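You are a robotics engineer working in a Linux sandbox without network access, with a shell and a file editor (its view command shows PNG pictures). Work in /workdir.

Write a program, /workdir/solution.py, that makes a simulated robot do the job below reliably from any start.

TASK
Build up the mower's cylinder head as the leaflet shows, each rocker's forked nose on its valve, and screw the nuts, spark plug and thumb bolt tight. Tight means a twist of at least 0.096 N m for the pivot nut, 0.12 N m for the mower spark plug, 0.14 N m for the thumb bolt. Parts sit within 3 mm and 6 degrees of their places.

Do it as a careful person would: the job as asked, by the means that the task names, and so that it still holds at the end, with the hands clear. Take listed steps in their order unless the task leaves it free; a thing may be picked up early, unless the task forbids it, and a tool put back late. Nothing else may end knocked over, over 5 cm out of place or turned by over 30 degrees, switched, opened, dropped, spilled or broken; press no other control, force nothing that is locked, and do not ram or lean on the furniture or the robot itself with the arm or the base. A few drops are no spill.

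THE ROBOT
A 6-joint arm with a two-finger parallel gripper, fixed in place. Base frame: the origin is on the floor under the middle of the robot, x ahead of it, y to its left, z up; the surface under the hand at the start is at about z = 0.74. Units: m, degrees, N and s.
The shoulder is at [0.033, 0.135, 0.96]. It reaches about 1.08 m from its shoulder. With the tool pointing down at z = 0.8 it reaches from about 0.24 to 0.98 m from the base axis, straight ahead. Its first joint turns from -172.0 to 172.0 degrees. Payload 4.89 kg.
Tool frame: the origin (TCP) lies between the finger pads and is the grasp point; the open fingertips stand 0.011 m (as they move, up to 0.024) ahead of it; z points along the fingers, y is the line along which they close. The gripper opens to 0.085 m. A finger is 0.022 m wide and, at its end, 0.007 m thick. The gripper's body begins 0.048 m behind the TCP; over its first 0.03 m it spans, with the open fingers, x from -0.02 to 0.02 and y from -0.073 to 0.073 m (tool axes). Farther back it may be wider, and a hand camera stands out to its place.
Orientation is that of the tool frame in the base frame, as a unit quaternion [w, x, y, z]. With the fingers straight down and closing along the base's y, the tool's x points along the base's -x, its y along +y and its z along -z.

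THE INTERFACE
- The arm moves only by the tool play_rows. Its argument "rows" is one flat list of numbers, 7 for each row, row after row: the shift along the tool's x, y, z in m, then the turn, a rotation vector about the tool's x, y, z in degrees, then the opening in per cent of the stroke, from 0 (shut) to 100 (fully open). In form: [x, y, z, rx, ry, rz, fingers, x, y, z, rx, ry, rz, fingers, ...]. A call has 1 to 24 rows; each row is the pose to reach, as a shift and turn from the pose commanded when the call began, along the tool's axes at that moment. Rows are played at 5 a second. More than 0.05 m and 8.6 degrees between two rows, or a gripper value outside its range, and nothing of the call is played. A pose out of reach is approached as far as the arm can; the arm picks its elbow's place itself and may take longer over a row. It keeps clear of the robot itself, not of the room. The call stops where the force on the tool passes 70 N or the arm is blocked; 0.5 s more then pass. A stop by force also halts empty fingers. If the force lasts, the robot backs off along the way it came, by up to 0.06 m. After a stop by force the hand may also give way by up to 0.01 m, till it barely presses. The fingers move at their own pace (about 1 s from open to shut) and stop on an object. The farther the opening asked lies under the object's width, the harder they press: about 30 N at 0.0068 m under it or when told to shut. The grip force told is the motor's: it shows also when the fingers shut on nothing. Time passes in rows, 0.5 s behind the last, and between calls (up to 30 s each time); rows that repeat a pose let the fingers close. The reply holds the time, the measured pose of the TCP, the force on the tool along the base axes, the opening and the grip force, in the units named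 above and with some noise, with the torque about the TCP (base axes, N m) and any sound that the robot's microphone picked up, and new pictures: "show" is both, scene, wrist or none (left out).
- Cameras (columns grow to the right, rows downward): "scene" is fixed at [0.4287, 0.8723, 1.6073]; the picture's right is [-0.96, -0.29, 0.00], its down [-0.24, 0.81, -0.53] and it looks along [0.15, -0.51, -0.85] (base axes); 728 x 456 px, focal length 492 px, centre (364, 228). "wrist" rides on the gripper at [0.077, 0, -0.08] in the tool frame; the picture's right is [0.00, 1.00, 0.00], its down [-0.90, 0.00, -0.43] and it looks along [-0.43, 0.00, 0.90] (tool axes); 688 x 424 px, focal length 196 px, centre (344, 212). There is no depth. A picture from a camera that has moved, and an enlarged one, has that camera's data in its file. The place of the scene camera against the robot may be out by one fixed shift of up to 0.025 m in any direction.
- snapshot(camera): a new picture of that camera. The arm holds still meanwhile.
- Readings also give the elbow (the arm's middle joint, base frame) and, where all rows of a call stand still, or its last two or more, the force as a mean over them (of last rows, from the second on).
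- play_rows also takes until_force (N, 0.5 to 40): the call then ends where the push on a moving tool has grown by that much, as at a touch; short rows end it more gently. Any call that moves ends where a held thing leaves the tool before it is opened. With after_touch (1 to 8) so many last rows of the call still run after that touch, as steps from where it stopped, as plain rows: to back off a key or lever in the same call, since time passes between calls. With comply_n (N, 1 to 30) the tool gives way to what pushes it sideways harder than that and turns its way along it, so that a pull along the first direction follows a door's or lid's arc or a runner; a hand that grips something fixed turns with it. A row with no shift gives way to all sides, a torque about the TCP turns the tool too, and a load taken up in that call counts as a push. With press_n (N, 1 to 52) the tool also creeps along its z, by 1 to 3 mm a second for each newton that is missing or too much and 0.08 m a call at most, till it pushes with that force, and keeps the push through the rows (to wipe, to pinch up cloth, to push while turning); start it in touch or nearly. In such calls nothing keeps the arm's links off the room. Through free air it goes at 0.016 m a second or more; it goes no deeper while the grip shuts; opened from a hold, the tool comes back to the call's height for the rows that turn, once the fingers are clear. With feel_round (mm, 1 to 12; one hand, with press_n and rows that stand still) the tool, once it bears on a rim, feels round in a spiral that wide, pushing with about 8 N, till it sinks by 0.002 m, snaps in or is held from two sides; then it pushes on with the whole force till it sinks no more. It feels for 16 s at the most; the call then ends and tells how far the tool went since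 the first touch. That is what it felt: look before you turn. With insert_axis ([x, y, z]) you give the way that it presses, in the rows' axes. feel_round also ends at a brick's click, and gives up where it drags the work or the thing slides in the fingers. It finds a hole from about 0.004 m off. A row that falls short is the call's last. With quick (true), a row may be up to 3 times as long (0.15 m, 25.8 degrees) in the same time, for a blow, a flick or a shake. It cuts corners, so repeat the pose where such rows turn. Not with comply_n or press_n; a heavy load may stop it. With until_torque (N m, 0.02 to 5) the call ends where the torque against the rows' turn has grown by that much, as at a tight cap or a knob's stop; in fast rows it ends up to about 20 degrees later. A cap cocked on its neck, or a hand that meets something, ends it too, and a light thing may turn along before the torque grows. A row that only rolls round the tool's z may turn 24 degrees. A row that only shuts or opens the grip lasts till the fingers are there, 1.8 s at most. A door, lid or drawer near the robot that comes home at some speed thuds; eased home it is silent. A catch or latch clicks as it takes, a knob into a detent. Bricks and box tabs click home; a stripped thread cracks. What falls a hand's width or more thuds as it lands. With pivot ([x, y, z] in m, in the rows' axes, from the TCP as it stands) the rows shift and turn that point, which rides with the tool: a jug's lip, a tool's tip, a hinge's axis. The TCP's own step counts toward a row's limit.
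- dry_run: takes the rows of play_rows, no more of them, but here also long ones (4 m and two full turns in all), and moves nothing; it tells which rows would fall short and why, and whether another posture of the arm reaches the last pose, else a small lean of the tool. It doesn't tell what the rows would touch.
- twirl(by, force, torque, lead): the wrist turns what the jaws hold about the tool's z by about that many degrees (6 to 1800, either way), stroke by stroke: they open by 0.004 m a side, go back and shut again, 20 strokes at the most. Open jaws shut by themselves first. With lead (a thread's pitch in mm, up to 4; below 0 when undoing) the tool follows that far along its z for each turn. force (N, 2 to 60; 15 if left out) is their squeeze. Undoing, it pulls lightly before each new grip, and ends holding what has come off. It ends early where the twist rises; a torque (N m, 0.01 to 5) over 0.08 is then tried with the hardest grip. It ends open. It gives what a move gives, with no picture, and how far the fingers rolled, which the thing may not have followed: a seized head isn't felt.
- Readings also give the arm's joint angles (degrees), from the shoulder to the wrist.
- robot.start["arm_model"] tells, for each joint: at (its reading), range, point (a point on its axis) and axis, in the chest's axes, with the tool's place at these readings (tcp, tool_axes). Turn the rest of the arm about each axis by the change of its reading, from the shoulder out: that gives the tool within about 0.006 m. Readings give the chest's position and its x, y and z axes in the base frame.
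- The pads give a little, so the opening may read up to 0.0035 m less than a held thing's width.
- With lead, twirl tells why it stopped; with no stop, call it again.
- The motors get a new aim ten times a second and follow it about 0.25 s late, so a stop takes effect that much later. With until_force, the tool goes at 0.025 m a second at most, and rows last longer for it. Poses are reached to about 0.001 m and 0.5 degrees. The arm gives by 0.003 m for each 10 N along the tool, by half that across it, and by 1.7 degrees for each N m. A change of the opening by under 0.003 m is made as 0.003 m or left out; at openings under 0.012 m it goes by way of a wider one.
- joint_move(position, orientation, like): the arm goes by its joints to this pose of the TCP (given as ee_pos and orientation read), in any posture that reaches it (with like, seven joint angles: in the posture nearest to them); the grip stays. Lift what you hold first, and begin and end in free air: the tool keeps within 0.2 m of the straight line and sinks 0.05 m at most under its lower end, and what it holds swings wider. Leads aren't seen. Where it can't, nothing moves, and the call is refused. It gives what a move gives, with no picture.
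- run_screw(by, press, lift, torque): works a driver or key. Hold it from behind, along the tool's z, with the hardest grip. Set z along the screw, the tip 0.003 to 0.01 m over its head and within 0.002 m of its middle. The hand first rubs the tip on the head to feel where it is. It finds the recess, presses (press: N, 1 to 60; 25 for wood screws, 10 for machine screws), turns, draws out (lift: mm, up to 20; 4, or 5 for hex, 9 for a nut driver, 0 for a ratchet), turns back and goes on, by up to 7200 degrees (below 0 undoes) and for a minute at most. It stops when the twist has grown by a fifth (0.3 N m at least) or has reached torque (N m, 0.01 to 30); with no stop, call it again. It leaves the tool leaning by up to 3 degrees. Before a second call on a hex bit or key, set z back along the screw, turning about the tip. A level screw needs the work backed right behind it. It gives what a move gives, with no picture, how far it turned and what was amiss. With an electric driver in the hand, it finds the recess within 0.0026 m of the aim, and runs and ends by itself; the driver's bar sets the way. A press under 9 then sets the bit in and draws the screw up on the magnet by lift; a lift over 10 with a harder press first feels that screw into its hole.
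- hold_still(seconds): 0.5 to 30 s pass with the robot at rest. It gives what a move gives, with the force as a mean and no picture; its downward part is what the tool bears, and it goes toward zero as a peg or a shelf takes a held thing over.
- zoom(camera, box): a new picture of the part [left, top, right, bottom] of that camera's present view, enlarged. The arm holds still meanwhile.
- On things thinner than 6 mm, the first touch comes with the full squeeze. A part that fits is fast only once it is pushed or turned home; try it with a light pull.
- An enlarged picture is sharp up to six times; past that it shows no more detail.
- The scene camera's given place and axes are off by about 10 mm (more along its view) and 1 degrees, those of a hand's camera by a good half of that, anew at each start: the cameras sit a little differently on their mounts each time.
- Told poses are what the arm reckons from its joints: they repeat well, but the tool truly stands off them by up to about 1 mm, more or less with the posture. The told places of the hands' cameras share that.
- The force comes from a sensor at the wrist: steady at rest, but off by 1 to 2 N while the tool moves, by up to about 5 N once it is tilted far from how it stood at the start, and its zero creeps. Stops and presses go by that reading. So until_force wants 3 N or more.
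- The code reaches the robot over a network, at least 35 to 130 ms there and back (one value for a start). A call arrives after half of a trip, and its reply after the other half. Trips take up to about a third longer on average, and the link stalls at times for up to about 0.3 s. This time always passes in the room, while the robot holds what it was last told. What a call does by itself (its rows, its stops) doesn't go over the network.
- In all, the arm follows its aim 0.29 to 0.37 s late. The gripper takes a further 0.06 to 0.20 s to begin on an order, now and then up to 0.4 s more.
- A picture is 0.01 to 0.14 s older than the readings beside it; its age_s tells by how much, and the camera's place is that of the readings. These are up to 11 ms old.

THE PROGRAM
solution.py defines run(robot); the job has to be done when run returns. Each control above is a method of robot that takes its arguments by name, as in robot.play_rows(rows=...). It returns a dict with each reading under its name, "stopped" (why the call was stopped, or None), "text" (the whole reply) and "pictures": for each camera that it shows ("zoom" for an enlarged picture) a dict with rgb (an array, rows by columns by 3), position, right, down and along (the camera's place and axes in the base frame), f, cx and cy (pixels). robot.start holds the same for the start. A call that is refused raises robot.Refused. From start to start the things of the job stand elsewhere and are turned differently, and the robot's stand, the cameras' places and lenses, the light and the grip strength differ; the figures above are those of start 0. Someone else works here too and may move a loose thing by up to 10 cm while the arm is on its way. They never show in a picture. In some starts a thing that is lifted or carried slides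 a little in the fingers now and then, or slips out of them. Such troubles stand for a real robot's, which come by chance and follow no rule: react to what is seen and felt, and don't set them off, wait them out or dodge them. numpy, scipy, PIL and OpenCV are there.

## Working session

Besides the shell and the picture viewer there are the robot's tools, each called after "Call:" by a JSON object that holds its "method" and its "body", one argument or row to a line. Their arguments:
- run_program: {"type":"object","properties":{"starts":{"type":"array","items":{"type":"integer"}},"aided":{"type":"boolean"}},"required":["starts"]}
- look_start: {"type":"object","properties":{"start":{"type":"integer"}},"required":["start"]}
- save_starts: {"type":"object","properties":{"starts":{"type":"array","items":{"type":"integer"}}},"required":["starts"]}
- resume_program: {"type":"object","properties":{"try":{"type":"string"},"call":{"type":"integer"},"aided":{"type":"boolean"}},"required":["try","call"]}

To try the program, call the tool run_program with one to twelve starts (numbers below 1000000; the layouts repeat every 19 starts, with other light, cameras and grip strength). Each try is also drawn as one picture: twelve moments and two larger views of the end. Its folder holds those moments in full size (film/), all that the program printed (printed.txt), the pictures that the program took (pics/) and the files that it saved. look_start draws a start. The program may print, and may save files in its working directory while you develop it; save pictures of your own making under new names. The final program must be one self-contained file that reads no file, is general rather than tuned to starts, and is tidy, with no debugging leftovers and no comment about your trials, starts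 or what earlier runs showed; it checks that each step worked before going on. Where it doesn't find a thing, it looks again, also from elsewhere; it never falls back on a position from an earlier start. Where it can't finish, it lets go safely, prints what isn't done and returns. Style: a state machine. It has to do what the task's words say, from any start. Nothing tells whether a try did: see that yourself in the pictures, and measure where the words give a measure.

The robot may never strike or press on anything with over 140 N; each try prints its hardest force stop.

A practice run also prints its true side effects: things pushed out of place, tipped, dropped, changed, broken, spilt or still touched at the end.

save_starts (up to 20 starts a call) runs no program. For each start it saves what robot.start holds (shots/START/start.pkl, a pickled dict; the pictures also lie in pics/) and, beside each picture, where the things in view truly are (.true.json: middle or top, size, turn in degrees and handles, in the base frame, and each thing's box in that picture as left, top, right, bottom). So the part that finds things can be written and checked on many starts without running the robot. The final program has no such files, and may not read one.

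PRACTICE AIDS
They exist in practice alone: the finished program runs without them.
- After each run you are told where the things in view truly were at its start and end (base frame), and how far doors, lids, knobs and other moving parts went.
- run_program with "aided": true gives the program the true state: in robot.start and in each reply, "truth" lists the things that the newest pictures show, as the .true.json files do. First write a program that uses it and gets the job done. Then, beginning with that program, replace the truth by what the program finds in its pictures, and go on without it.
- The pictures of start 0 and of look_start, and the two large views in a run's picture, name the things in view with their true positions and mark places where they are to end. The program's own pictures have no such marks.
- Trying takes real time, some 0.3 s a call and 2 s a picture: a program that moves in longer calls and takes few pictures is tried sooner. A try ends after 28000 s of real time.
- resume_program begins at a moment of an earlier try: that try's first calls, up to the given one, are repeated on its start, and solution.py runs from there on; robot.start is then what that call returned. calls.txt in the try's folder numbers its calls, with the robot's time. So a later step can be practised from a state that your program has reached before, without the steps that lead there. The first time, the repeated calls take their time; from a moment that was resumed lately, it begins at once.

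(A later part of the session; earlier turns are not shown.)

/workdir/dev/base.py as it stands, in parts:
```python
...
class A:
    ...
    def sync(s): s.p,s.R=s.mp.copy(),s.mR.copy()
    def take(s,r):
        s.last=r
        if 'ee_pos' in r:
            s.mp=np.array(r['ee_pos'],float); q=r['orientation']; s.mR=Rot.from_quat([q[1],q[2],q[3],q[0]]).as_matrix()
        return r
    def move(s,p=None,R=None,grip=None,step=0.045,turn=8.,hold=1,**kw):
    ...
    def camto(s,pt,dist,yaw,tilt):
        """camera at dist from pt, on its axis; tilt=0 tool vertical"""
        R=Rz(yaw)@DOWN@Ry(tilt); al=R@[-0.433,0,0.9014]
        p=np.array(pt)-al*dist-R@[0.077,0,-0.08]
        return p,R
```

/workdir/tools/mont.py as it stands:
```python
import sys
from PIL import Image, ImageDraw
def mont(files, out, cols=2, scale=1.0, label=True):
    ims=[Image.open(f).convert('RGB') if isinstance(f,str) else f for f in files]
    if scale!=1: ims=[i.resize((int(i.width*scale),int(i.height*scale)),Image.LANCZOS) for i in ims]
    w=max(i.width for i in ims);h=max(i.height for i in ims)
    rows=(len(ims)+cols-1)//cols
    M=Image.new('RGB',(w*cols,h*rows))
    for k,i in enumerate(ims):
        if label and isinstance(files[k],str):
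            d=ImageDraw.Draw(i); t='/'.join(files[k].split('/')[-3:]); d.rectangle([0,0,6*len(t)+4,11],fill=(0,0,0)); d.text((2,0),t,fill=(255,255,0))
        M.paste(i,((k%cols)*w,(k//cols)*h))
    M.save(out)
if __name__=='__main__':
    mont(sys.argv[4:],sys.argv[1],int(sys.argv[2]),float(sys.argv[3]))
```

View /workdir/v/a.png

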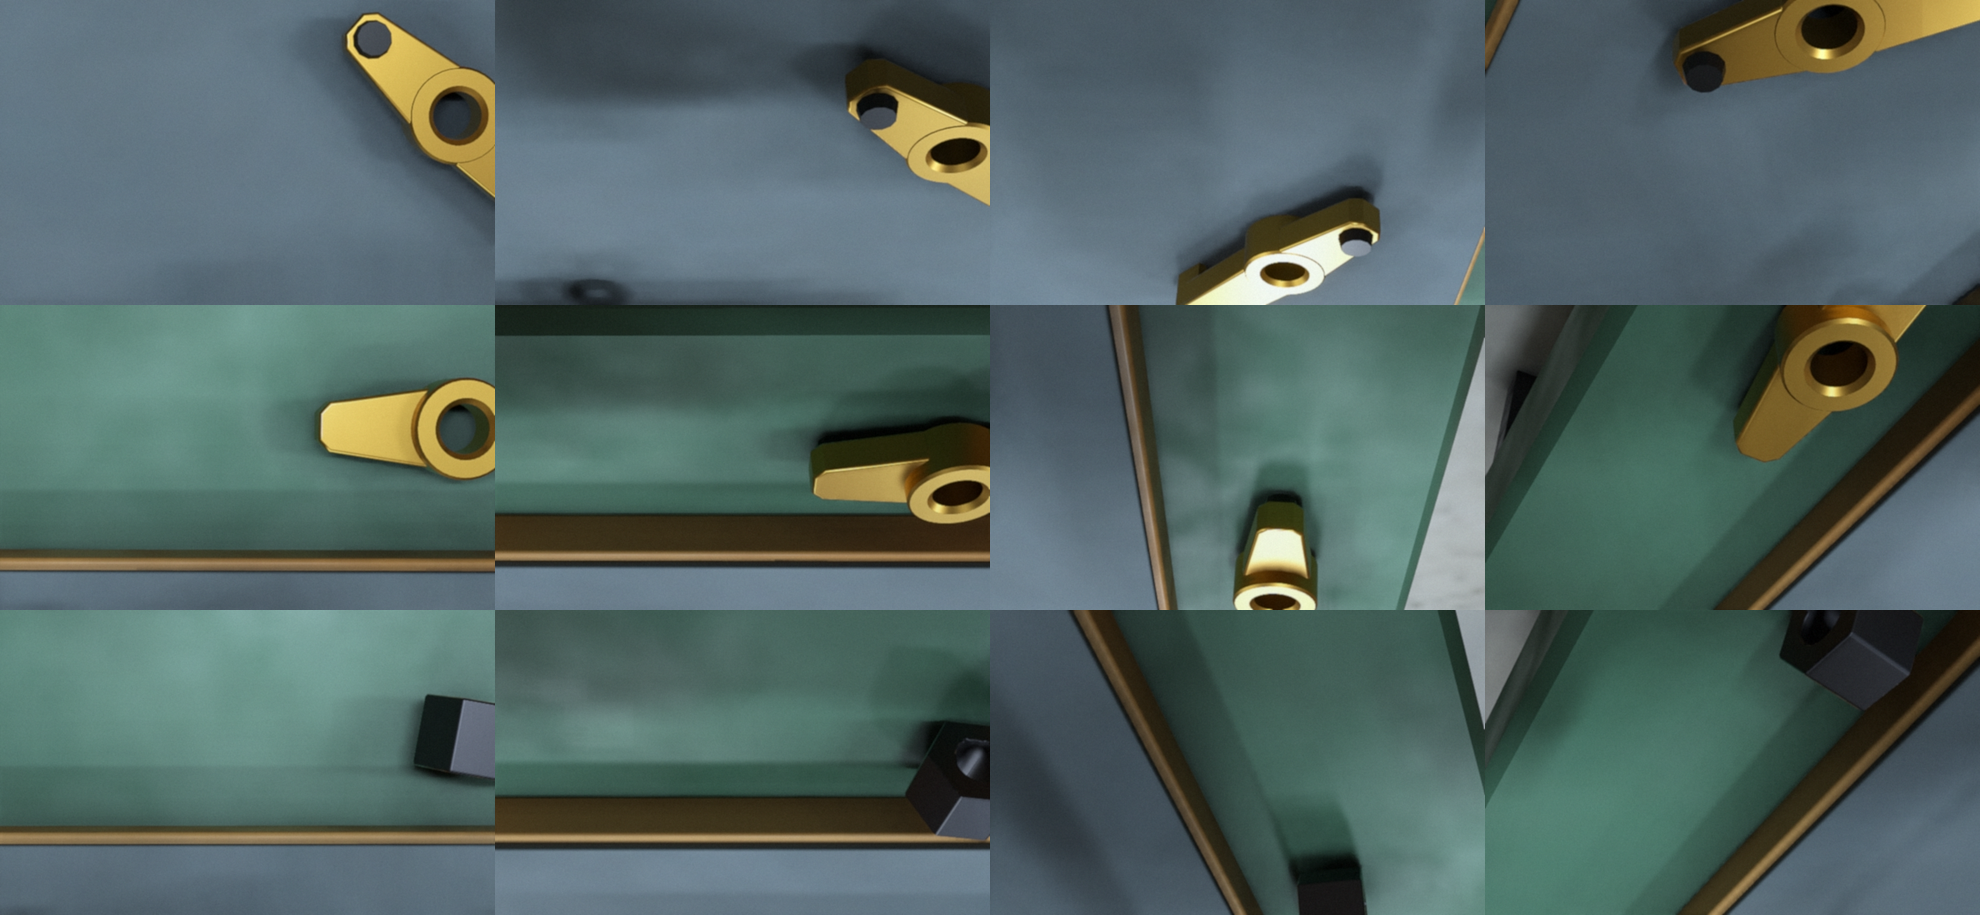

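View /workdir/v/b.png

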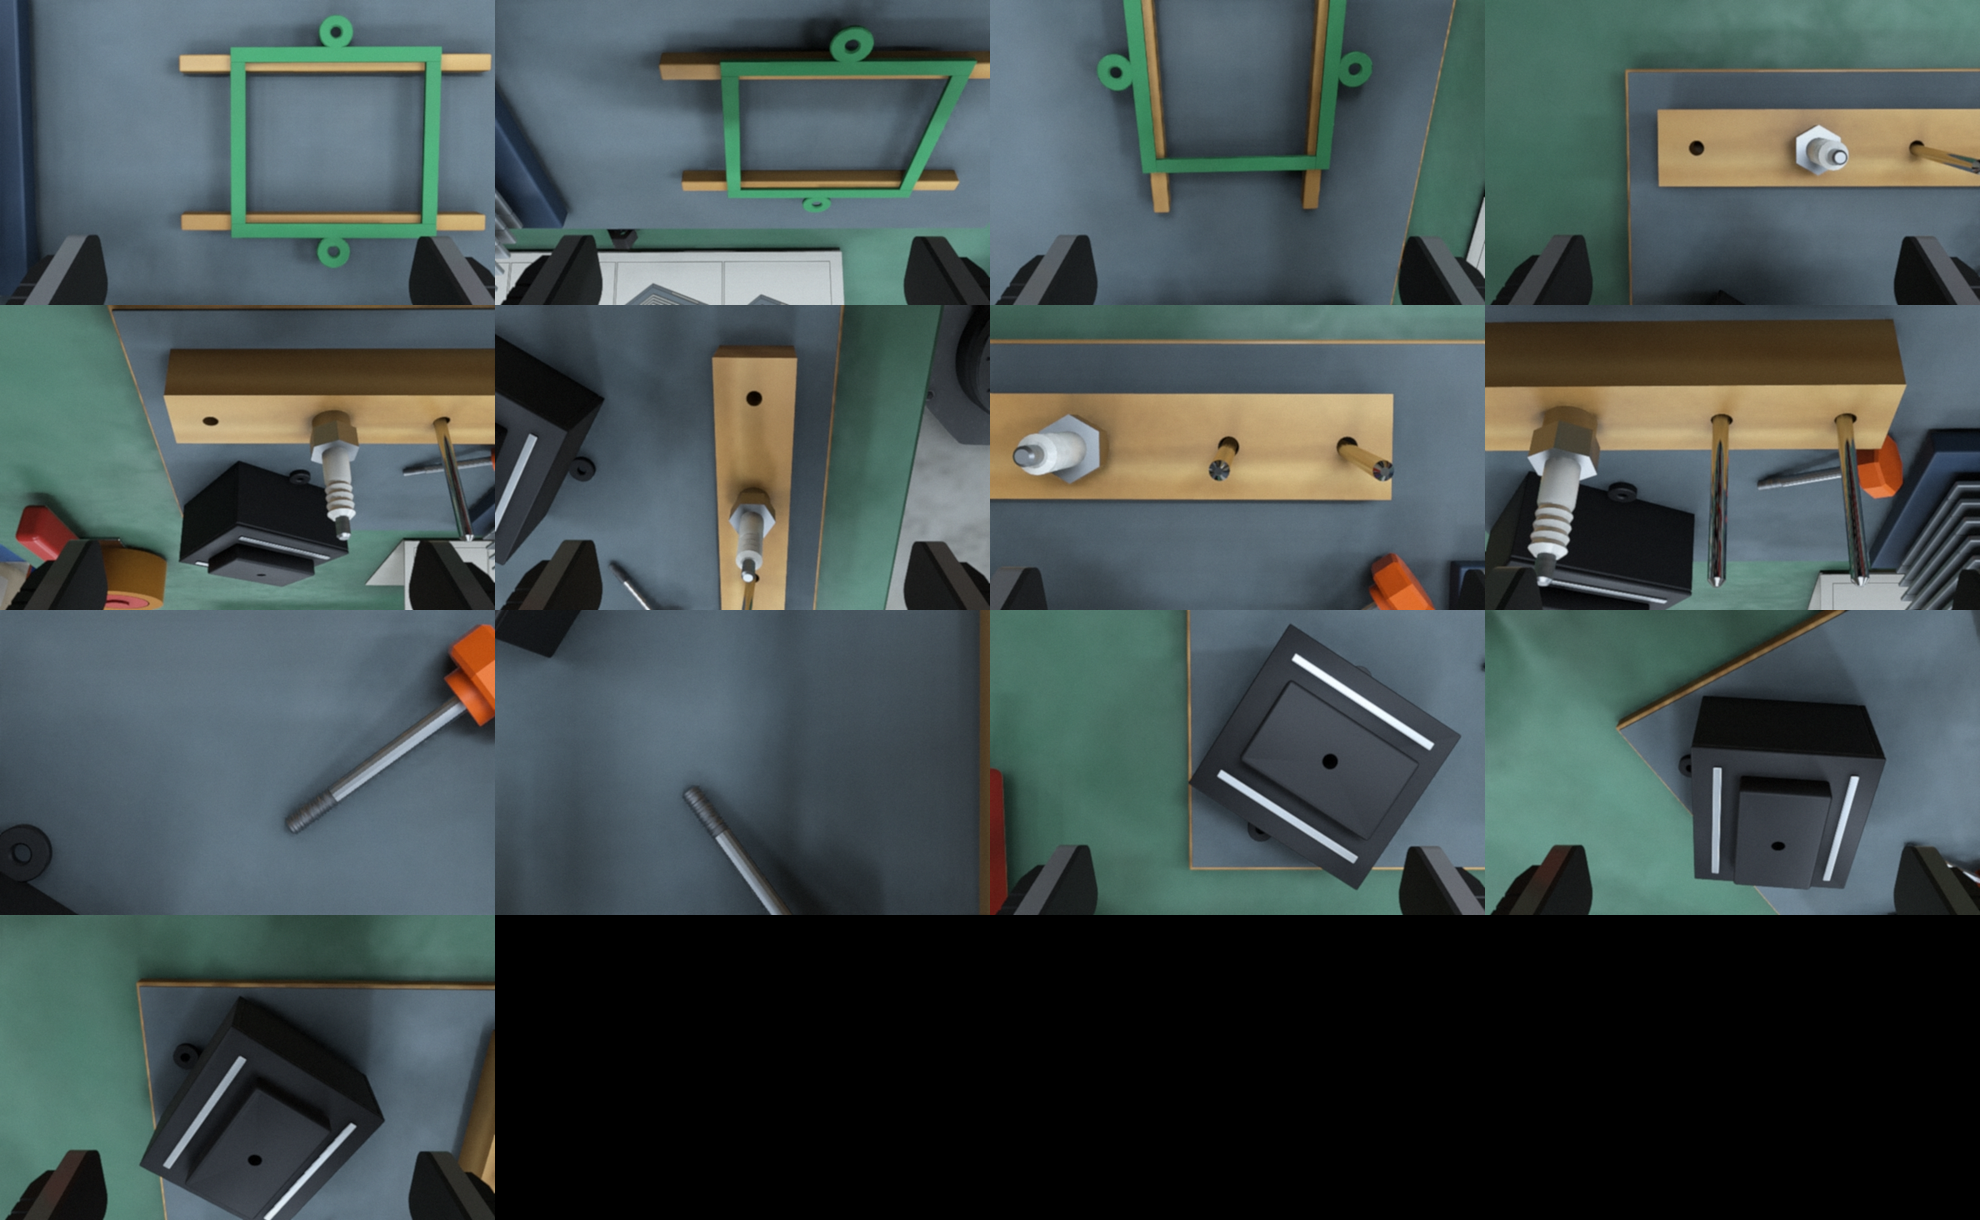

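```bash
cd /workdir; head -8 runs/004_start1/calls.txt; cat dev/base.py | head -30
cat > dev/e3.py <<'EOF'
def run(robot):
    a=A(robot)
    T={}
    for t in robot.start['truth']: T.setdefault(t['name'],[]).append(t)
    print(robot.start['text'])
    orig=robot.play_rows
    c=T['rocker arm'][0]['centre']
    p,R=a.camto(c,0.16,0,25)
    def rep(r):
        print('---',r['stopped'],np.round((a.mp-a.p)*1e3,2),np.round(Rot.from_matrix(a.R.T@a.mR).as_rotvec(degrees=True),2)); print(r['text'].replace('\n',' | ')[:700])
    rep(a.move([p[0],p[1],max(a.p[2],p[2],0.93)],R))
    rep(a.move(p,R))
    a.sync()
    rep(a.move(p+[0,0,0.05],R))
    for k in range(4):
        r=a.take(robot.hold_still(seconds=0.5)); print(r['ee_pos'],r['orientation'],r['force'],r['wrist_torque'],r['width'])
    r=robot.snapshot(camera='wrist'); print(r.keys(), r['text'])
    for d in [[0.0003,0,0],[0.0003,0,0],[0,0.0003,0],[0,0,0.0003],[0.001,0,0],[0,0,0.001],[0.03,0,0],[-0.03,0,0]]:
        a.move(a.p+d); pic=robot.snapshot(camera='wrist')['pictures']['wrist']; print(d,pic['position'],pic['along'],np.round(a.p,4),a.mp)
    print(robot.dry_run(rows=[0,0,0.1,0,0,0,100,-0.9,0,0,0,0,0,100]))
EOF
cat dev/base.py dev/e3.py > solution.py
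```

```text
1 2.7 s play_rows
2 5.3 s play_rows
3 5.4 s zoom
4 7.7 s play_rows
5 9.3 s play_rows
6 9.4 s zoom
7 12.7 s play_rows
8 14.2 s play_rows
import numpy as np, pickle, time
from scipy.spatial.transform import Rotation as Rot
def Rz(d): return Rot.from_euler('z',d,degrees=True).as_matrix()
def Ry(d): return Rot.from_euler('y',d,degrees=True).as_matrix()
def Rx(d): return Rot.from_euler('x',d,degrees=True).as_matrix()
DOWN=np.diag([-1.,1.,-1.])
class A:
    def __init__(s,robot):
        s.r=robot; s.grip=100.; s.log=[]; s.take(robot.start); s.n=0; s.sync()
    def sync(s): s.p,s.R=s.mp.copy(),s.mR.copy()
    def take(s,r):
        s.last=r
        if 'ee_pos' in r:
            s.mp=np.array(r['ee_pos'],float); q=r['orientation']; s.mR=Rot.from_quat([q[1],q[2],q[3],q[0]]).as_matrix()
        return r
    def move(s,p=None,R=None,grip=None,step=0.045,turn=8.,hold=1,**kw):
        p=s.p.copy() if p is None else np.array(p,float); R=s.R.copy() if R is None else R
        if grip is not None: s.grip=grip
        while True:
            d=s.R.T@(p-s.p); w=Rot.from_matrix(s.R.T@R).as_rotvec(degrees=True)
            n=max(1,int(np.ceil(max(np.linalg.norm(d)/step,np.linalg.norm(w)/turn))))
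            m=min(n,24-hold); rows=[]
            for i in list(range(1,m+1))+[m]*hold: rows+=list(d*i/n)+list(w*i/n)+[s.grip]
            r=s.take(s.r.play_rows(rows=[float(v) for v in rows],**kw))
            if r['stopped']:
                s.sync(); return r
            s.p=s.p+s.R@d*m/n; s.R=s.R@Rot.from_rotvec(w*m/n,degrees=True).as_matrix()
            if m==n: return r
    def shot(s,tag,pt=None,mag=6.,cam='wrist'):
        if pt is None: pic=s.r.snapshot(camera=cam)['pictures'][cam]
```

Call:
{"method": "run_program", "body": {
  "starts": [1],
  "aided": true
}}

```text
start 1: the program ran to its end; ended at 20 s after 25 calls; force stops 0; side effects: none; picture: runs/005_start1/film.png
truly, at the start (base frame, m): cover gasket middle [0.677, 0.45, 0.762], turned -90.0 degrees; push rod middle [0.554, 0.035, 0.799], turned -90.0 degrees; rocker arm middle [0.554, 0.531, 0.758], turned -41.0 degrees; push rod middle [0.554, -0.011, 0.799], turned -90.0 degrees; rocker arm middle [0.484, 0.359, 0.745], turned 179.0 degrees; valve cover middle [0.705, -0.097, 0.784], turned 57.0 degrees; pivot nut middle [0.49, 0.202, 0.748], turned -24.0 degrees; pivot nut middle [0.787, 0.325, 0.748], turned 90.0 degrees; mower spark plug middle [0.552, -0.065, 0.806], turned -90.0 degrees; thumb bolt middle [0.631, 0.037, 0.761], turned 15.0 degrees; mower cylinder head middle [0.677, 0.192, 0.815], turned -90.0 degrees
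truly, at the end (base frame, m): cover gasket middle [0.677, 0.45, 0.762], turned -90.0 degrees; push rod middle [0.554, 0.035, 0.799], turned -90.0 degrees; rocker arm middle [0.554, 0.531, 0.758], turned -41.0 degrees; push rod middle [0.554, -0.011, 0.799], turned -90.0 degrees; rocker arm middle [0.484, 0.359, 0.745], turned 179.0 degrees; valve cover middle [0.705, -0.097, 0.784], turned 57.0 degrees; pivot nut middle [0.49, 0.202, 0.748], turned -24.0 degrees; pivot nut middle [0.787, 0.325, 0.748], turned 90.0 degrees; mower spark plug middle [0.552, -0.065, 0.806], turned -90.0 degrees; thumb bolt middle [0.631, 0.037, 0.761], turned 15.0 degrees; brake cylinder middle [0.752, 0.67, 0.763], turned -102.0 degrees; ignition coil box middle [0.852, 0.675, 0.767], turned -84.0 degrees; mower cylinder head middle [0.677, 0.192, 0.815], turned -90.0 degrees; engine board middle [0.642, 0.2, 0.761], turned -90.0 degrees; engine leaflet middle [0.918, 0.273, 0.873], turned -90.0 degrees
0.8642] [0.5904 0.532  0.8645]
[0.03, 0, 0] [0.5829 0.5317 0.969 ] [ 0.0157  0.0013 -0.9999] [0.6197 0.5313 0.8642] [0.6195 0.5313 0.8639]
[-0.03, 0, 0] [0.5527 0.5319 0.9696] [ 0.0158  0.0012 -0.9999] [0.5897 0.5313 0.8642] [0.5891 0.5319 0.8644]
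{'stopped': None, 'text': 'would fall short: row 2 (row 2: joint 3 at its end (1 is at the shoulder); short by 0.735 m and 0.0 degrees; no clear posture reaches the last pose from here)', 'would fall short': 'row 2 (row 2: joint 3 at its end (1 is at the shoulder); short by 0.735 m and 0.0 degrees; no clear posture reaches the last pose from here)', 'truth': [{'name': 'cover gasket', 'centre': [0.677, 0.45, 0.762], 'size': [0.1, 0.122, 0.002], 'yaw': -90.0, 'tilt': 0, 'foot_top_z': [0.761, 0.763]}, {'name': 'rocker arm', 'centre': [0.554, 0.531, 0.758], 'size': [0.018, 0.058, 0.013], 'yaw': -41.0, 'tilt': 0, 'foot_top_z': [0.752, 0.764]}, {'name': 'push rod', 'centre': [0.554, -0.011, 0.799], 'size': [0.006, 0.006, 0.088], 'yaw': -90.0, 'tilt': 3, 'foot_top_z': [0.755, 0.843]}, {'name': 'rocker arm', 'centre': [0.484, 0.359, 0.745], 'size': [0.018, 0.058, 0.013], 'yaw': 179.0, 'tilt': 177, 'foot_top_z': [0.737, 0.753]}, {'name': 'valve cover', 'centre': [0.705, -0.097, 0.784], 'size': [0.1, 0.122, 0.064], 'yaw': 57.0, 'tilt': 0, 'foot_top_z': [0.752, 0.816]}, {'name': 'pivot nut', 'centre': [0.49, 0.202, 0.748], 'size': [0.017, 0.02, 0.013], 'yaw': -24.0, 'tilt': 90, 'foot_top_z': [0.74, 0.757]}, {'name': 'pivot nut', 'centre': [0.787, 0.325, 0.748], 'size': [0.017, 0.02, 0.013], 'yaw': 90.0, 'tilt': 90, 'foot_top_z': [0.736, 0.761]}, {'name': 'mower spark plug', 'centre': [0.552, -0.065, 0.806], 'size': [0.024, 0.021, 0.073], 'yaw': -90.0, 'tilt': 0, 'foot_top_z': [0.77, 0.843]}, {'name': 'brake cylinder', 'centre': [0.752, 0.67, 0.763], 'size': [0.092, 0.038, 0.046], 'yaw': -102.0, 'tilt': 0, 'foot_top_z': [0.74, 0.786]}, {'name': 'ignition coil box', 'centre': [0.852, 0.675, 0.767], 'size': [0.11, 0.05, 0.055], 'yaw': -84.0, 'tilt': 0, 'foot_top_z': [0.74, 0.795]}, {'name':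 'mower cylinder head', 'centre': [0.677, 0.192, 0.815], 'size': [0.215, 0.15, 0.127], 'yaw': -90.0, 'tilt': 0, 'foot_top_z': [0.752, 0.879]}, {'name': 'engine board', 'centre': [0.642, 0.2, 0.761], 'size': [0.74, 0.27, 0.042], 'yaw': -90.0, 'tilt': 0, 'foot_top_z': [0.74, 0.782]}, {'name': 'engine leaflet', 'centre': [0.918, 0.273, 0.873], 'size': [0.42, 0.193, 0.265], 'yaw': -90.0, 'tilt': 0, 'foot_top_z': [0.74, 1.005]}], 'pictures': {}}
```

```bash
cd /workdir; cat $(ls -d runs/* | tail -1)/printed.txt | cut -c1-900
```

```text
time: 0.0
ee_pos: [0.4399, 0.1915, 1.1692]
orientation: [0.0, -0.001, 1.0, 0.0]
force: [0.0, 0.0, 0.0]
wrist_torque: [0.0, 0.0, 0.0]
width: 0.0853
grip_force: 0.0
joint angles: [8.4, -11.8, 0.0, 96.6, 84.9, 90.0, 8.3]
elbow: [-0.027, -0.006, 1.3759]
chest position: [0.0001, 0.0, 0.96]
chest axes: [[1.0, 0.0, 0.0], [0.0, 1.0, 0.0], [0.0, 0.0, 1.0]]
--- None [-17.34 -38.1   -0.4 ] [-0.25 -2.99  0.06]
time: 2.7 | ee_pos: [0.5708, 0.4929, 1.1688] | orientation: [-0.191, 0.001, 0.982, 0.002] | force: [-1.1, -0.1, 0.5] | wrist_torque: [-0.01, -0.18, 0.01] | width: 0.0853 | grip_force: 0.0 | joint angles: [29.3, 54.6, 0.0, 1.2, 36.5, 79.2, 27.5] | elbow: [0.3591, 0.1761, 1.2058] | out of reach, approached as far as the arm can: row 9 (row 9: joint 3 at its end (1 is at the shoulder); short by 0.042 m and 3.0 degrees) | joints allow a turn about the tool's z of: [140.0, -200.0] | chest position: [0.0001, 0.0, 0.96] | chest axes: [[1.0, 0.0, 0.0], [0.0, 1.0, 0.0], [0.0, 0.0, 1.0]]
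--- None [  1.26 -38.1   -0.64] [-0.25 -2.85  0.06]
time: 5.3 | ee_pos: [0.5894, 0.4929, 0.8123] | orientation: [-0.192, 0.001, 0.981, 0.002] | force: [-1.3, -0.1, 0.3] | wrist_torque: [-0.03, -0.2, 0.03] | width: 0.0853 | grip_force: 0.0 | joint angles: [28.7, 50.6, 0.0, 63.5, 94.5, 79.4, 26.9] | elbow: [0.3451, 0.1641, 1.23] | joints allow a turn about the tool's z of: [140.0, -200.0] | chest position: [0.0001, 0.0, 0.96] | chest axes: [[1.0, 0.0, 0.0], [0.0, 1.0, 0.0], [0.0, 0.0, 1.0]]
--- None [-0.34  0.5   0.76] [-0.14 -0.4   0.09]
time: 6.7 | ee_pos: [0.5878, 0.5315, 0.8637] | orientation: [-0.213, 0.001, 0.977, 0.001] | force: [-0.8, -0.1, -0.1] | wrist_torque: [-0.03, -0.11, 0.0] | width: 0.0853 | grip_force: 0.0 | joint angles: [30.8, 52.9, 0.0, 51.3, 82.8, 77.5, 28.5] | elbow: [0.3472, 0.18, 1.217] | joints allow a turn about the tool's z of: [140.0, -200.0] | chest position: [0.0001, 0.0, 0.96] | chest axes: [[1.0, 0.0, 0.0], [0.0, 1.0, 0.0], [0.0, 0.0, 1.0]]
[0.588, 0.5313, 0.8635] [-0.214, 0.001, 0.977, 0.001] [-0.9, -0.3, 0.0] [0.0, -0.11, -0.01] 0.0853
[0.588, 0.5314, 0.8635] [-0.214, 0.001, 0.977, 0.001] [-0.8, -0.2, -0.1] [-0.02, -0.1, 0.0] 0.0853
[0.588, 0.5314, 0.8635] [-0.214, 0.001, 0.977, 0.001] [-0.8, -0.2, 0.1] [-0.03, -0.11, -0.01] 0.0853
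[0.588, 0.5313, 0.8635] [-0.214, 0.001, 0.977, 0.001] [-1.0, 0.0, -0.2] [-0.03, -0.1, 0.01] 0.0853
dict_keys(['stopped', 'text', 'taken', 'truth', 'pictures']) taken
[0.0003, 0, 0] [0.5515 0.5313 0.9688] [ 0.0154  0.0015 -0.9999] [0.5884 0.531  0.8629] [0.588  0.5314 0.8635]
[0.0003, 0, 0] [0.5523 0.531  0.9689] [ 0.0157  0.0012 -0.9999] [0.5887 0.531  0.8629] [0.5891 0.5309 0.8637]
[0, 0.0003, 0] [0.5523 0.5311 0.9689] [ 0.0156  0.0012 -0.9999] [0.5887 0.5313 0.8629] [0.5891 0.5309 0.8637]
[0, 0, 0.0003] [0.5523 0.5311 0.9689] [ 0.0156  0.0011 -0.9999] [0.5887 0.5313 0.8632] [0.5891 0.531  0.8637]
[0.001, 0, 0] [0.5536 0.5323 0.9688] [ 0.0158  0.0015 -0.9999] [0.5897 0.5313 0.8632] [0.5902 0.5319 0.8637]
[0, 0, 0.001] [0.5537 0.5321 0.9699] [ 0.0159  0.0014 -0.9999] [0.5897 0.5313 0.8642] [0.5904 0.532  0.8645]
[0.03, 0, 0] [0.5829 0.5317 0.969 ] [ 0.0157  0.0013 -0.9999] [0.6197 0.5313 0.8642] [0.6195 0.5313 0.8639]
[-0.03, 0, 0] [0.5527 0.5319 0.9696] [ 0.0158  0.0012 -0.9999] [0.5897 0.5313 0.8642] [0.5891 0.5319 0.8644]
{'stopped': None, 'text': 'would fall short: row 2 (row 2: joint 3 at its end (1 is at the shoulder); short by 0.735 m and 0.0 degrees; no clear posture reaches the last pose from here)', 'would fall short': 'row 2 (row 2: joint 3 at its end (1 is at the shoulder); short by 0.735 m and 0.0 degrees; no clear posture reaches the last pose from here)', 'truth': [{'name': 'cover gasket', 'centre': [0.677, 0.45, 0.762], 'size': [0.1, 0.122, 0.002], 'yaw': -90.0, 'tilt': 0, 'foot_top_z': [0.761, 0.763]}, {'name': 'rocker arm', 'centre': [0.554, 0.531, 0.758], 'size': [0.018, 0.058, 0.013], 'yaw': -41.0, 'tilt': 0, 'foot_top_z': [0.752, 0.764]}, {'name': 'push rod', 'centre': [0.554, -0.011, 0.799], 'size': [0.006, 0.006, 0.088], 'yaw': -90.0, 'tilt': 3, 'foot_top_z':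 [0.755, 0.843]}, {'name': 'rocker arm', 'centre': [0.484, 0.359, 0.745], 'size': [0.018, 0.058, 0.013], 'yaw': 179.0, 'tilt': 17
```

```bash
cd /workdir
python3 - <<'EOF'
import pickle,numpy as np,cv2
from scipy.spatial.transform import Rotation as Rot
np.set_printoptions(precision=4,suppress=True,linewidth=200)
crops=[]
for s in range(19):
    d=pickle.load(open(f'shots/{s}/start.pkl','rb'))
    q=d['orientation'];R=Rot.from_quat([q[1],q[2],q[3],q[0]]).as_matrix()
    p=d['pictures']['wrist']; C=np.array([p['right'],p['down'],p['along']]).T
    print(s,R.T@(np.array(p['position'])-d['ee_pos']),(R.T@C)[:,2],(R.T@C)[:,0],d['joint angles'])
    crops.append(p['rgb'])
for s in (0,7):
    print(pickle.load(open(f'shots/{s}/start.pkl','rb'))['arm_model'])
A=np.array(crops).astype(np.float32)
m=np.concatenate([A.mean(0),A.max(0)],1)
cv2.imwrite('v/a.png',cv2.resize(np.clip(m*1.3,0,255)[...,::-1].astype(np.uint8),None,fx=1.4,fy=1.4))
EOF
```

```text
0 [ 0.0769  0.0001 -0.0804] [-0.4312  0.0007  0.9023] [-0.      1.     -0.0008] [11.5, -11.3, 0.0, 101.6, 90.4, 90.0, 11.5]
1 [ 0.0769  0.0005 -0.0802] [-0.4321 -0.0012  0.9019] [-0.0004  1.      0.0011] [8.4, -11.8, 0.0, 96.6, 84.9, 90.0, 8.3]
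2 [ 0.0809 -0.0003 -0.0785] [-0.4309  0.0006  0.9024] [ 0.0006  1.     -0.0004] [30.2, -0.9, 0.0, 98.3, 97.3, 90.0, 30.2]
3 [ 0.077   0.0003 -0.0803] [-0.4285  0.0013  0.9035] [ 0.0007  1.     -0.0011] [0.6, 1.5, 0.0, 92.9, 94.5, 90.0, 0.6]
4 [ 0.0765  0.0005 -0.0808] [-0.4288  0.0015  0.9035] [-0.      1.     -0.0017] [-3.1, 1.2, 0.0, 90.2, 91.4, 90.0, -3.1]
5 [ 0.077  -0.0004 -0.0801] [-0.4307  0.0007  0.9024] [ 0.0003  1.     -0.0005] [68.7, 6.9, 0.0, 90.0, 96.7, 90.0, 68.9]
6 [ 0.0767 -0.0003 -0.0806] [-0.4296  0.0007  0.903 ] [ 0.0001  1.     -0.0006] [19.3, -15.6, 0.0, 103.0, 87.4, 90.0, 19.3]
7 [ 0.0767 -0.0001 -0.0802] [-0.4304  0.0006  0.9026] [ 0.0005  1.     -0.0005] [-100.9, 6.0, 0.0, 83.0, 88.9, 90.0, -100.9]
8 [ 0.0774 -0.0001 -0.0806] [-0.4303  0.0015  0.9027] [-0.0002  1.     -0.0019] [36.0, -7.1, 0.0, 92.9, 85.9, 90.0, 36.0]
9 [ 0.0772  0.     -0.0805] [-0.4298  0.0025  0.9029] [ 0.0012  1.     -0.0022] [45.1, -15.2, 0.0, 108.3, 93.1, 90.0, 45.1]
10 [ 0.0765 -0.0001 -0.0804] [-0.4304  0.0001  0.9027] [0.0013 1.     0.0005] [57.0, -13.5, 0.0, 105.3, 91.7, 90.0, 57.0]
11 [ 0.0771 -0.0002 -0.0804] [-0.4302 -0.0004  0.9028] [-0.0001  1.      0.0004] [47.1, -7.6, 0.0, 101.9, 94.2, 90.0, 47.0]
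12 [ 0.0765 -0.0004 -0.0806] [-0.431  -0.0003  0.9023] [-0.002   1.     -0.0006] [-2.9, -1.1, 0.0, 93.2, 92.0, 90.0, -2.9]
13 [ 0.0766 -0.0003 -0.0806] [-0.4309 -0.0008  0.9024] [-0.0024  1.     -0.0003] [18.1, -2.7, 0.0, 91.6, 89.1, 89.9, 18.1]
14 [ 0.0769  0.0002 -0.0804] [-0.4312 -0.0002  0.9023] [-0.0015  1.     -0.0005] [-3.3, -13.4, 0.0, 103.7, 90.3, 89.9, -3.2]
15 [ 0.0769  0.0001 -0.0803] [-0.4307  0.0008  0.9024] [ 0.001   1.     -0.0005] [35.8, -3.8, 0.0, 93.6, 89.8, 90.0, 35.8]
16 [ 0.077  -0.0008 -0.0805] [-0.4295  0.0018  0.9031] [ 0.0002  1.     -0.0018] [-32.0, -1.0, 0.0, 90.5, 89.5, 89.9, -32.0]
17 [ 0.0746  0.0003 -0.0757] [-0.4307  0.      0.9024] [-0.0011  1.     -0.0006] [13.4, -4.9, 0.0, 104.7, 99.9, 90.0, 13.5]
18 [ 0.0761 -0.0001 -0.0791] [-0.4288  0.0004  0.9034] [0.001  1.     0.0001] [57.6, 3.4, 0.0, 83.2, 86.6, 90.0, 57.5]
{'at': [11.49, -11.26, 0.0, 101.56, 90.43, 89.98, 11.47], 'range': [[-170.0, 170.0], [-95.0, 112.0], [0.0, 0.0], [2.0, 164.0], [-66.0, 273.0], [-170.0, 170.0], [-175.0, 175.0]], 'point': [[0.06, 0.0, 0.0], [0.0325, 0.1352, 0.0], [0.0325, 0.1352, 0.0], [-0.0227, -0.0097, 0.4168], [0.3614, 0.0684, 0.4147], [0.3361, 0.1929, 0.4147], [0.4343, 0.2129, 0.315]], 'axis': [[0.0, 0.0, 1.0], [-0.1992, 0.98, 0.0], [0.0, 0.0, 0.0], [-0.1992, 0.98, 0.0], [0.1992, -0.98, 0.0], [-0.98, -0.1992, -0.0022], [0.0021, 0.0009, -1.0]], 'slides': [False, False, False, False, False, False, False], 'tcp': [0.4346, 0.213, 0.1729], 'tool_axes': [[-1.0, -0.0004, -0.0021], [-0.0004, 1.0, 0.0009], [0.0021, 0.0009, -1.0]]}
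{'at': [-100.88, 5.99, 0.0, 82.97, 88.95, 90.0, -100.89], 'range': [[-170.0, 170.0], [-95.0, 112.0], [0.0, 0.0], [2.0, 164.0], [-66.0, 273.0], [-170.0, 170.0], [-175.0, 175.0]], 'point': [[0.06, 0.0, 0.0], [0.1955, -0.026, 0.0], [0.1955, -0.026, 0.0], [0.0585, -0.0448, 0.4227], [-0.0155, -0.4297, 0.4298], [0.1093, -0.4537, 0.4298], [0.0904, -0.5519, 0.3298]], 'axis': [[0.0, 0.0, 1.0], [0.982, -0.1887, 0.0], [0.0, 0.0, 0.0], [0.982, -0.1887, 0.0], [-0.982, 0.1887, 0.0], [0.1887, 0.982, 0.0002], [0.0001, 0.0002, -1.0]], 'slides': [False, False, False, False, False, False, False], 'tcp': [0.0904, -0.5519, 0.1877], 'tool_axes': [[-1.0, -0.0002, -0.0001], [-0.0002, 1.0, 0.0002], [0.0001, 0.0002, -1.0]]}
```

View /workdir/v/a.png

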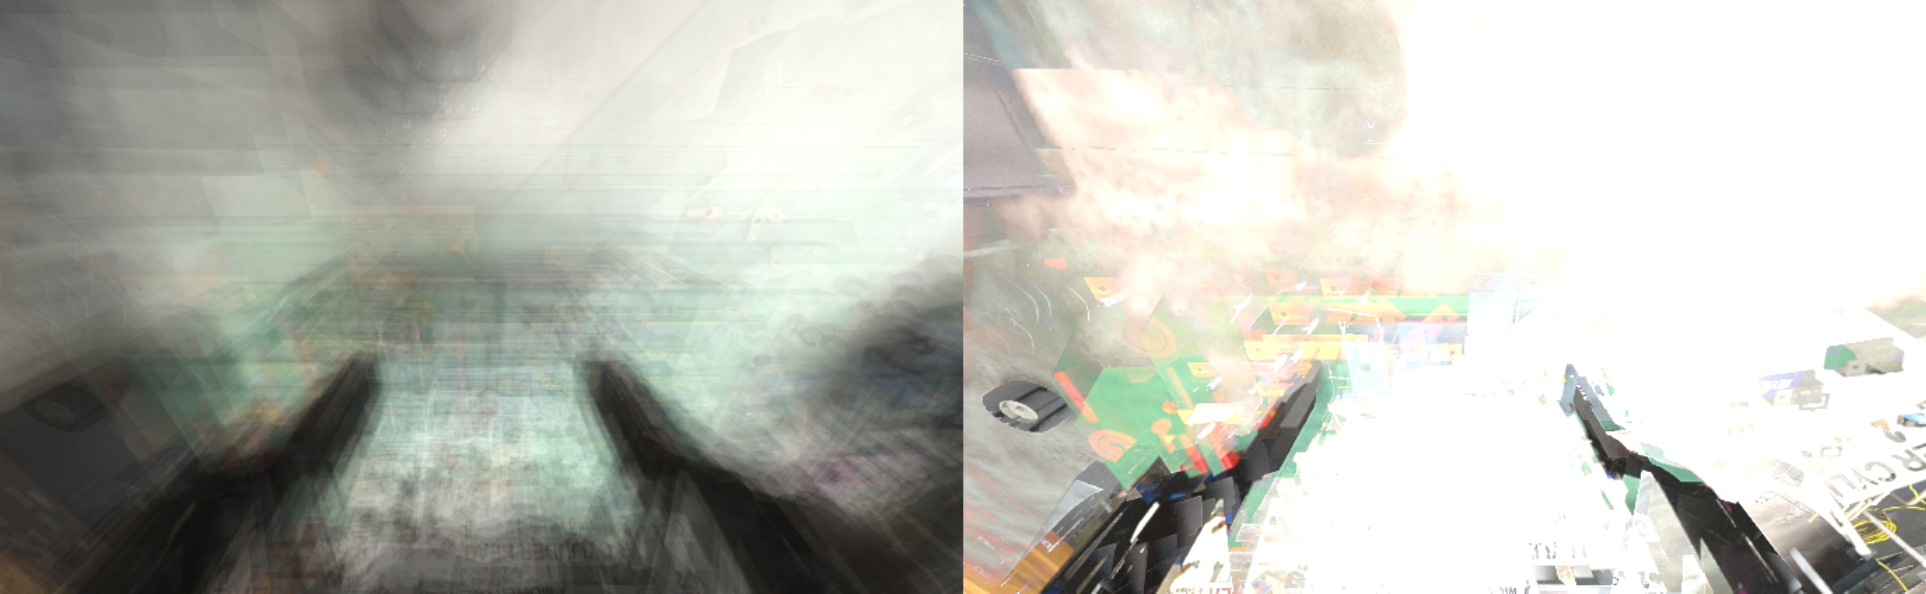

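```bash
cd /workdir; mkdir -p src; cat > src/a_geom.py <<'EOF'
import itertools

import cv2
import numpy as np
from scipy.spatial import ConvexHull
from scipy.spatial.transform import Rotation


# ---------------------------------------------------------------- poses (4 x 4, mm, degrees)

def at(x=0.0, y=0.0, z=0.0):
    T = np.eye(4)
    T[:3, 3] = x, y, z
    return T


def turn(axis, degrees):
    i, j = {'x': (1, 2), 'y': (2, 0), 'z': (0, 1)}[axis]
    c, s = np.cos(np.radians(degrees)), np.sin(np.radians(degrees))
    T = np.eye(4)
    T[i, i], T[i, j], T[j, i], T[j, j] = c, -s, s, c
    return T


def from_vector(v):
    """The pose with shift v[:3] and rotation vector v[3:]."""
    T = at(*v[:3])
    T[:3, :3] = Rotation.from_rotvec(v[3:], degrees=True).as_matrix()
    return T


def to_vector(T):
    return np.r_[T[:3, 3], Rotation.from_matrix(T[:3, :3]).as_rotvec(degrees=True)]


def inverse(T):
    out = np.eye(4)
    out[:3, :3] = T[:3, :3].T
    out[:3, 3] = -T[:3, :3].T @ T[:3, 3]
    return out


def apply(T, points):
    return np.asarray(points, float) @ T[:3, :3].T + T[:3, 3]


def norm(v):
    return np.linalg.norm(v, axis=-1)


def unit(v):
    return v / (norm(v)[..., None] + 1e-12)


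def angle(a, b):
    return np.degrees(np.arccos(np.clip(np.dot(unit(np.asarray(a, float)), unit(np.asarray(b, float))), -1, 1)))


def wrap(degrees, period=360.0):
    return (degrees + period / 2) % period - period / 2


def heading(v):
    return np.degrees(np.arctan2(v[1], v[0]))


def placed(T, point):
    """T with its origin moved to point."""
    out = T.copy()
    out[:3, 3] = point
    return out


UP = np.array([0.0, 0.0, 1.0])
DOWNWARD = turn('y', 180)


# ---------------------------------------------------------------- solids made of convex pieces

class Piece:
    """A convex body.  The side edges of a round one show only as its outline."""

    def __init__(self, corners, is_round=False, drawn=True):
        self.corners = np.asarray(corners, float)
        self.is_round, self.drawn = is_round, drawn
        self.hull = ConvexHull(self.corners)
        _, first = np.unique(np.round(self.hull.equations, 4) + 0.0, axis=0, return_index=True)
        self.planes = self.hull.equations[first]

    def moved(self, T):
        return Piece(apply(T, self.corners), self.is_round, self.drawn)

    def edges(self):
        hull = self.hull
        for i, (triangle, neighbours) in enumerate(zip(hull.simplices, hull.neighbors)):
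            for k, j in enumerate(neighbours):
                n1, n2 = hull.equations[i, :3], hull.equations[j, :3]
                if i < j and n1 @ n2 < 0.9995:
                    a, b = self.corners[np.delete(triangle, k)]
                    yield a, b, n1, n2, self.is_round and n1 @ n2 > 0.9


def ring(radius, sides=24, x=0.0, y=0.0, phase=0.0):
    t = np.radians(phase + np.arange(sides) * 360 / sides)
    return np.c_[x + radius * np.cos(t), y + radius * np.sin(t)]


def prism(outline, z0, z1, **kind):
    return Piece([(x, y, z) for x, y in outline for z in (z0, z1)], **kind)


def box(x0, x1, y0, y1, z0, z1, **kind):
    return prism([(x0, y0), (x1, y0), (x1, y1), (x0, y1)], z0, z1, **kind)


def cylinder(radius, z0, z1, x=0.0, y=0.0, top=None, **kind):
    sides = 24 if radius > 4.5 else 16
    lower = [(*p, z0) for p in ring(radius, sides, x, y)]
    upper = [(*p, z1) for p in ring(top or radius, sides, x, y)]
    return Piece(lower + upper, is_round=True, **kind)


def hole(radius, z, x=0.0, y=0.0, facing=1):
    """The rim of a hole in a level face, as a mark."""
    return [(*p, z) for p in ring(radius, 20, x, y)], (0, 0, facing)


class Shape:
    """Convex pieces and flat marks, with sample points along every edge that can show."""

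    def __init__(self, pieces, marks=(), spacing=2.0):
        self.pieces = pieces
        self.planes = np.vstack([p.planes for p in pieces])
        self.first_plane = np.cumsum([0] + [len(p.planes) for p in pieces[:-1]])
        self.corners = np.vstack([p.corners for p in pieces])
        self.low, self.high = self.corners.min(0), self.corners.max(0)
        self.middle, self.radius = (self.low + self.high) / 2, norm(self.high - self.low) / 2
        if spacing:
            self.sample_edges(marks, spacing)

    def sample_edges(self, marks, spacing):
        edges = [e for p in self.pieces if p.drawn for e in p.edges()]
        for outline, normal in marks:
            outline, normal = np.array(outline, float), np.array(normal, float)
            edges += [(a, b, normal, normal, False) for a, b in zip(outline, np.roll(outline, 1, 0))]
        rows = []
        for a, b, n1, n2, smooth in edges:
            length = norm(b - a)
            n = int(np.clip(round(length / spacing), 1, 30))
            rows += [np.r_[a + (b - a) * (k + 0.5) / n, (b - a) / length, n1, n2, smooth] for k in range(n)]
        rows = np.array(rows)
        p, n1, n2 = rows[:, :3], rows[:, 6:9], rows[:, 9:12]
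        across = 0.15 * unit(n1 - n2)
        seam = np.minimum(self.distance(p + across), self.distance(p - across)) < -0.02
        concave = self.distance(p + 0.15 * (n1 + n2)) < -0.02
        rows = rows[(~seam | concave) & (self.distance(p) > -0.05)]
        self.points, self.tangents = rows[:, :3], rows[:, 3:6]
        self.normals, self.smooth = (rows[:, 6:9], rows[:, 9:12]), rows[:, 12] > 0

    def distance(self, points):
        """A lower bound of the distance from each point to the solid; below zero inside."""
        height = points @ self.planes[:, :3].T + self.planes[:, 3]
        return np.maximum.reduceat(height, self.first_plane, axis=1).min(1)

    def hides(self, points, eye, grown=0.0):
        """Whether the solid, grown by a margin, lies between each point and the eye."""
        way = eye - points
        start = points + 0.4 * unit(way)
        height = (start @ self.planes[:, :3].T + self.planes[:, 3] - grown).astype(np.float32)
        rate = (way @ self.planes[:, :3].T).astype(np.float32)
        rate[rate == 0] = 1e-9
        t = -height / rate
        enter = np.maximum.reduceat(np.where(rate < 0, t, 0), self.first_plane, axis=1)
        leave = np.minimum.reduceat(np.where(rate > 0, t, 1), self.first_plane, axis=1)
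        return (np.maximum(enter, 0) < np.minimum(leave, 1)).any(1)

    def showing(self, eye):
        """Indices of the edge samples that show from eye."""
        way = eye - self.points
        front1, front2 = [(way * n).sum(1) > 0 for n in self.normals]
        index = np.flatnonzero(np.where(self.smooth, front1 != front2, front1 | front2))
        return index[~self.hides(self.points[index], eye, -0.03)]
EOF
cat > src/b_kin.py <<'EOF'


# ---------------------------------------------------------------- the arm's kinematics

class Kinematics:
    """Closed-form kinematics for the posture that the arm starts in (base frame)."""

    def __init__(self, start):
        model, used = start['arm_model'], [0, 1, 3, 4, 5, 6]
        points = 1000 * (np.array(model['point'])[used] + start['chest position'])
        tcp = 1000 * (np.array(model['tcp']) + start['chest position'])
        side = np.array(model['axis'][1])
        flat = points - np.outer((points - points[0]) @ side, side)
        self.limits = np.array(model['range'])[used]
        self.origin = np.r_[points[0, :2], points[1, 2]]
        self.upper, self.fore = norm(flat[2] - flat[1]), norm(flat[3] - flat[2])
        self.offset = (points[4] - points[0]) @ side
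        self.wrist = abs((points[5] - points[4]) @ np.array(model['axis'][4]))
        self.hand = (tcp - points[4]) @ np.array(model['axis'][5])

    def frames(self, q):
        """The frames at the elbow, at the two wrist joints and at the TCP."""
        shoulder = at(*self.origin) @ turn('z', q[0]) @ turn('y', q[1])
        elbow = shoulder @ at(z=self.upper) @ turn('y', q[2])
        wrist1 = elbow @ at(z=self.fore) @ turn('y', -q[3])
        wrist2 = wrist1 @ at(self.wrist, self.offset) @ turn('x', 90 - q[4]) @ DOWNWARD
        return elbow, wrist1, wrist2, wrist2 @ turn('z', q[5]) @ at(z=self.hand)

    def joints(self, T, margin=3.0):
        """The joint angles for a tool pose, or None where it is out of reach."""
        z = T[:3, 2]
        w = T[:3, 3] - self.hand * z - self.origin
        if norm(w[:2]) < self.offset + 60:
            return None
        q1 = np.radians(heading(w)) - np.arcsin(self.offset / norm(w[:2]))
        ahead, side = np.array([np.cos(q1), np.sin(q1), 0]), np.array([-np.sin(q1), np.cos(q1), 0])
        link = unit(np.cross(z, side))
        v = w - self.wrist * link
        r, h = v @ ahead, v[2]
        bend = (r * r + h * h - self.upper ** 2 - self.fore ** 2) / (2 * self.upper * self.fore)
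        if abs(bend) > 1 or abs(z @ side) > 0.96:
            return None
        q3 = np.arccos(bend)
        q2 = np.arctan2(r, h) - np.arctan2(self.fore * np.sin(q3), self.upper + self.fore * bend)
        q4 = q2 + q3 - np.arctan2(-link[2], link @ ahead)
        q6 = np.arctan2(T[:3, 1] @ link, -T[:3, 0] @ link)
        q = np.degrees([q1, q2, q3, q4, np.arccos(z @ side), q6])
        room = margin * np.array([1, 1, 3, 1, 1, 1])
        return q if np.all(q > self.limits[:, 0] + room) and np.all(q < self.limits[:, 1] - room) else None
EOF
cat > /tmp/t.py <<'EOF'
import pickle
np.set_printoptions(precision=2,suppress=True,linewidth=200)
d=pickle.load(open('shots/2/start.pkl','rb')); K=Kinematics(d); print(K.__dict__)
for e in pickle.load(open('runs/003_start2/log.pkl','rb'))[::2]:
    T=np.eye(4);T[:3,:3]=e['R'];T[:3,3]=e['p']*1000
    q=K.joints(T); print(q,e['joints'],to_vector(inverse(T)@K.frames(q)[3]))
EOF
cat src/a_geom.py src/b_kin.py /tmp/t.py | python3 -
```

```text
{'limits': array([[-170.,  170.],
       [ -95.,  112.],
       [   2.,  164.],
       [ -66.,  273.],
       [-170.,  170.],
       [-175.,  175.]]), 'origin': array([ 59.9,   0. , 960.2]), 'upper': np.float64(424.9538605493524), 'fore': np.float64(392.00051943128966), 'offset': np.float64(134.01663000000002), 'wrist': np.float64(0.07337999999997985), 'hand': np.float64(-100.04798999999997)}
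[  4.4   56.78  90.   121.86  88.48   4.07] [3.7, 34.5, 0.0, 69.2, 78.8, 88.8, 3.4] [-0.  0.  0.  0. -0. -0.]
[  4.4   56.92  91.52 148.56  89.89   4.4 ] [4.3, 14.7, 0.0, 101.2, 116.1, 89.9, 4.4] [ 0.  0.  0.  0. -0. -0.]
[  4.38  57.33  92.41 169.72  91.61   4.09] [5.6, 5.6, 0.0, 123.0, 148.4, 92.0, 5.2] [-0.  0.  0. -0. -0.  0.]
[  2.73  57.19  90.69 147.78  90.05 -57.53] [2.8, 15.3, 0.0, 100.3, 115.5, 90.1, -57.4] [ 0.  0.  0. -0.  0.  0.]
[  3.46  57.19  88.93 144.47 114.78 -85.93] [16.9, 24.4, 0.0, 89.4, 106.0, 113.6, -71.3] [-0.  0.  0.  0. -0.  0.]
[  2.21  58.12  89.28 147.68  80.19 -88.01] [-3.7, 15.0, 0.0, 102.0, 116.3, 80.2, -94.1] [ 0. -0.  0.  0. -0. -0.]
[  5.96  57.91  88.72 146.86  89.88  65.86] [5.9, 16.4, 0.0, 98.8, 115.4, 90.0, 65.8] [-0.  0. -0. -0. -0. -0.]
[  5.12  57.76  87.76 147.92  65.2   95.4 ] [-9.5, 14.9, 0.0, 104.0, 114.6, 65.4, 79.4] [ 0.  0. -0. -0. -0.  0.]
[  6.41  59.09  86.73 144.47  99.56  96.77] [11.8, 20.8, 0.0, 93.5, 112.1, 99.4, 102.2] [ 0.  0.  0.  0. -0. -0.]
```

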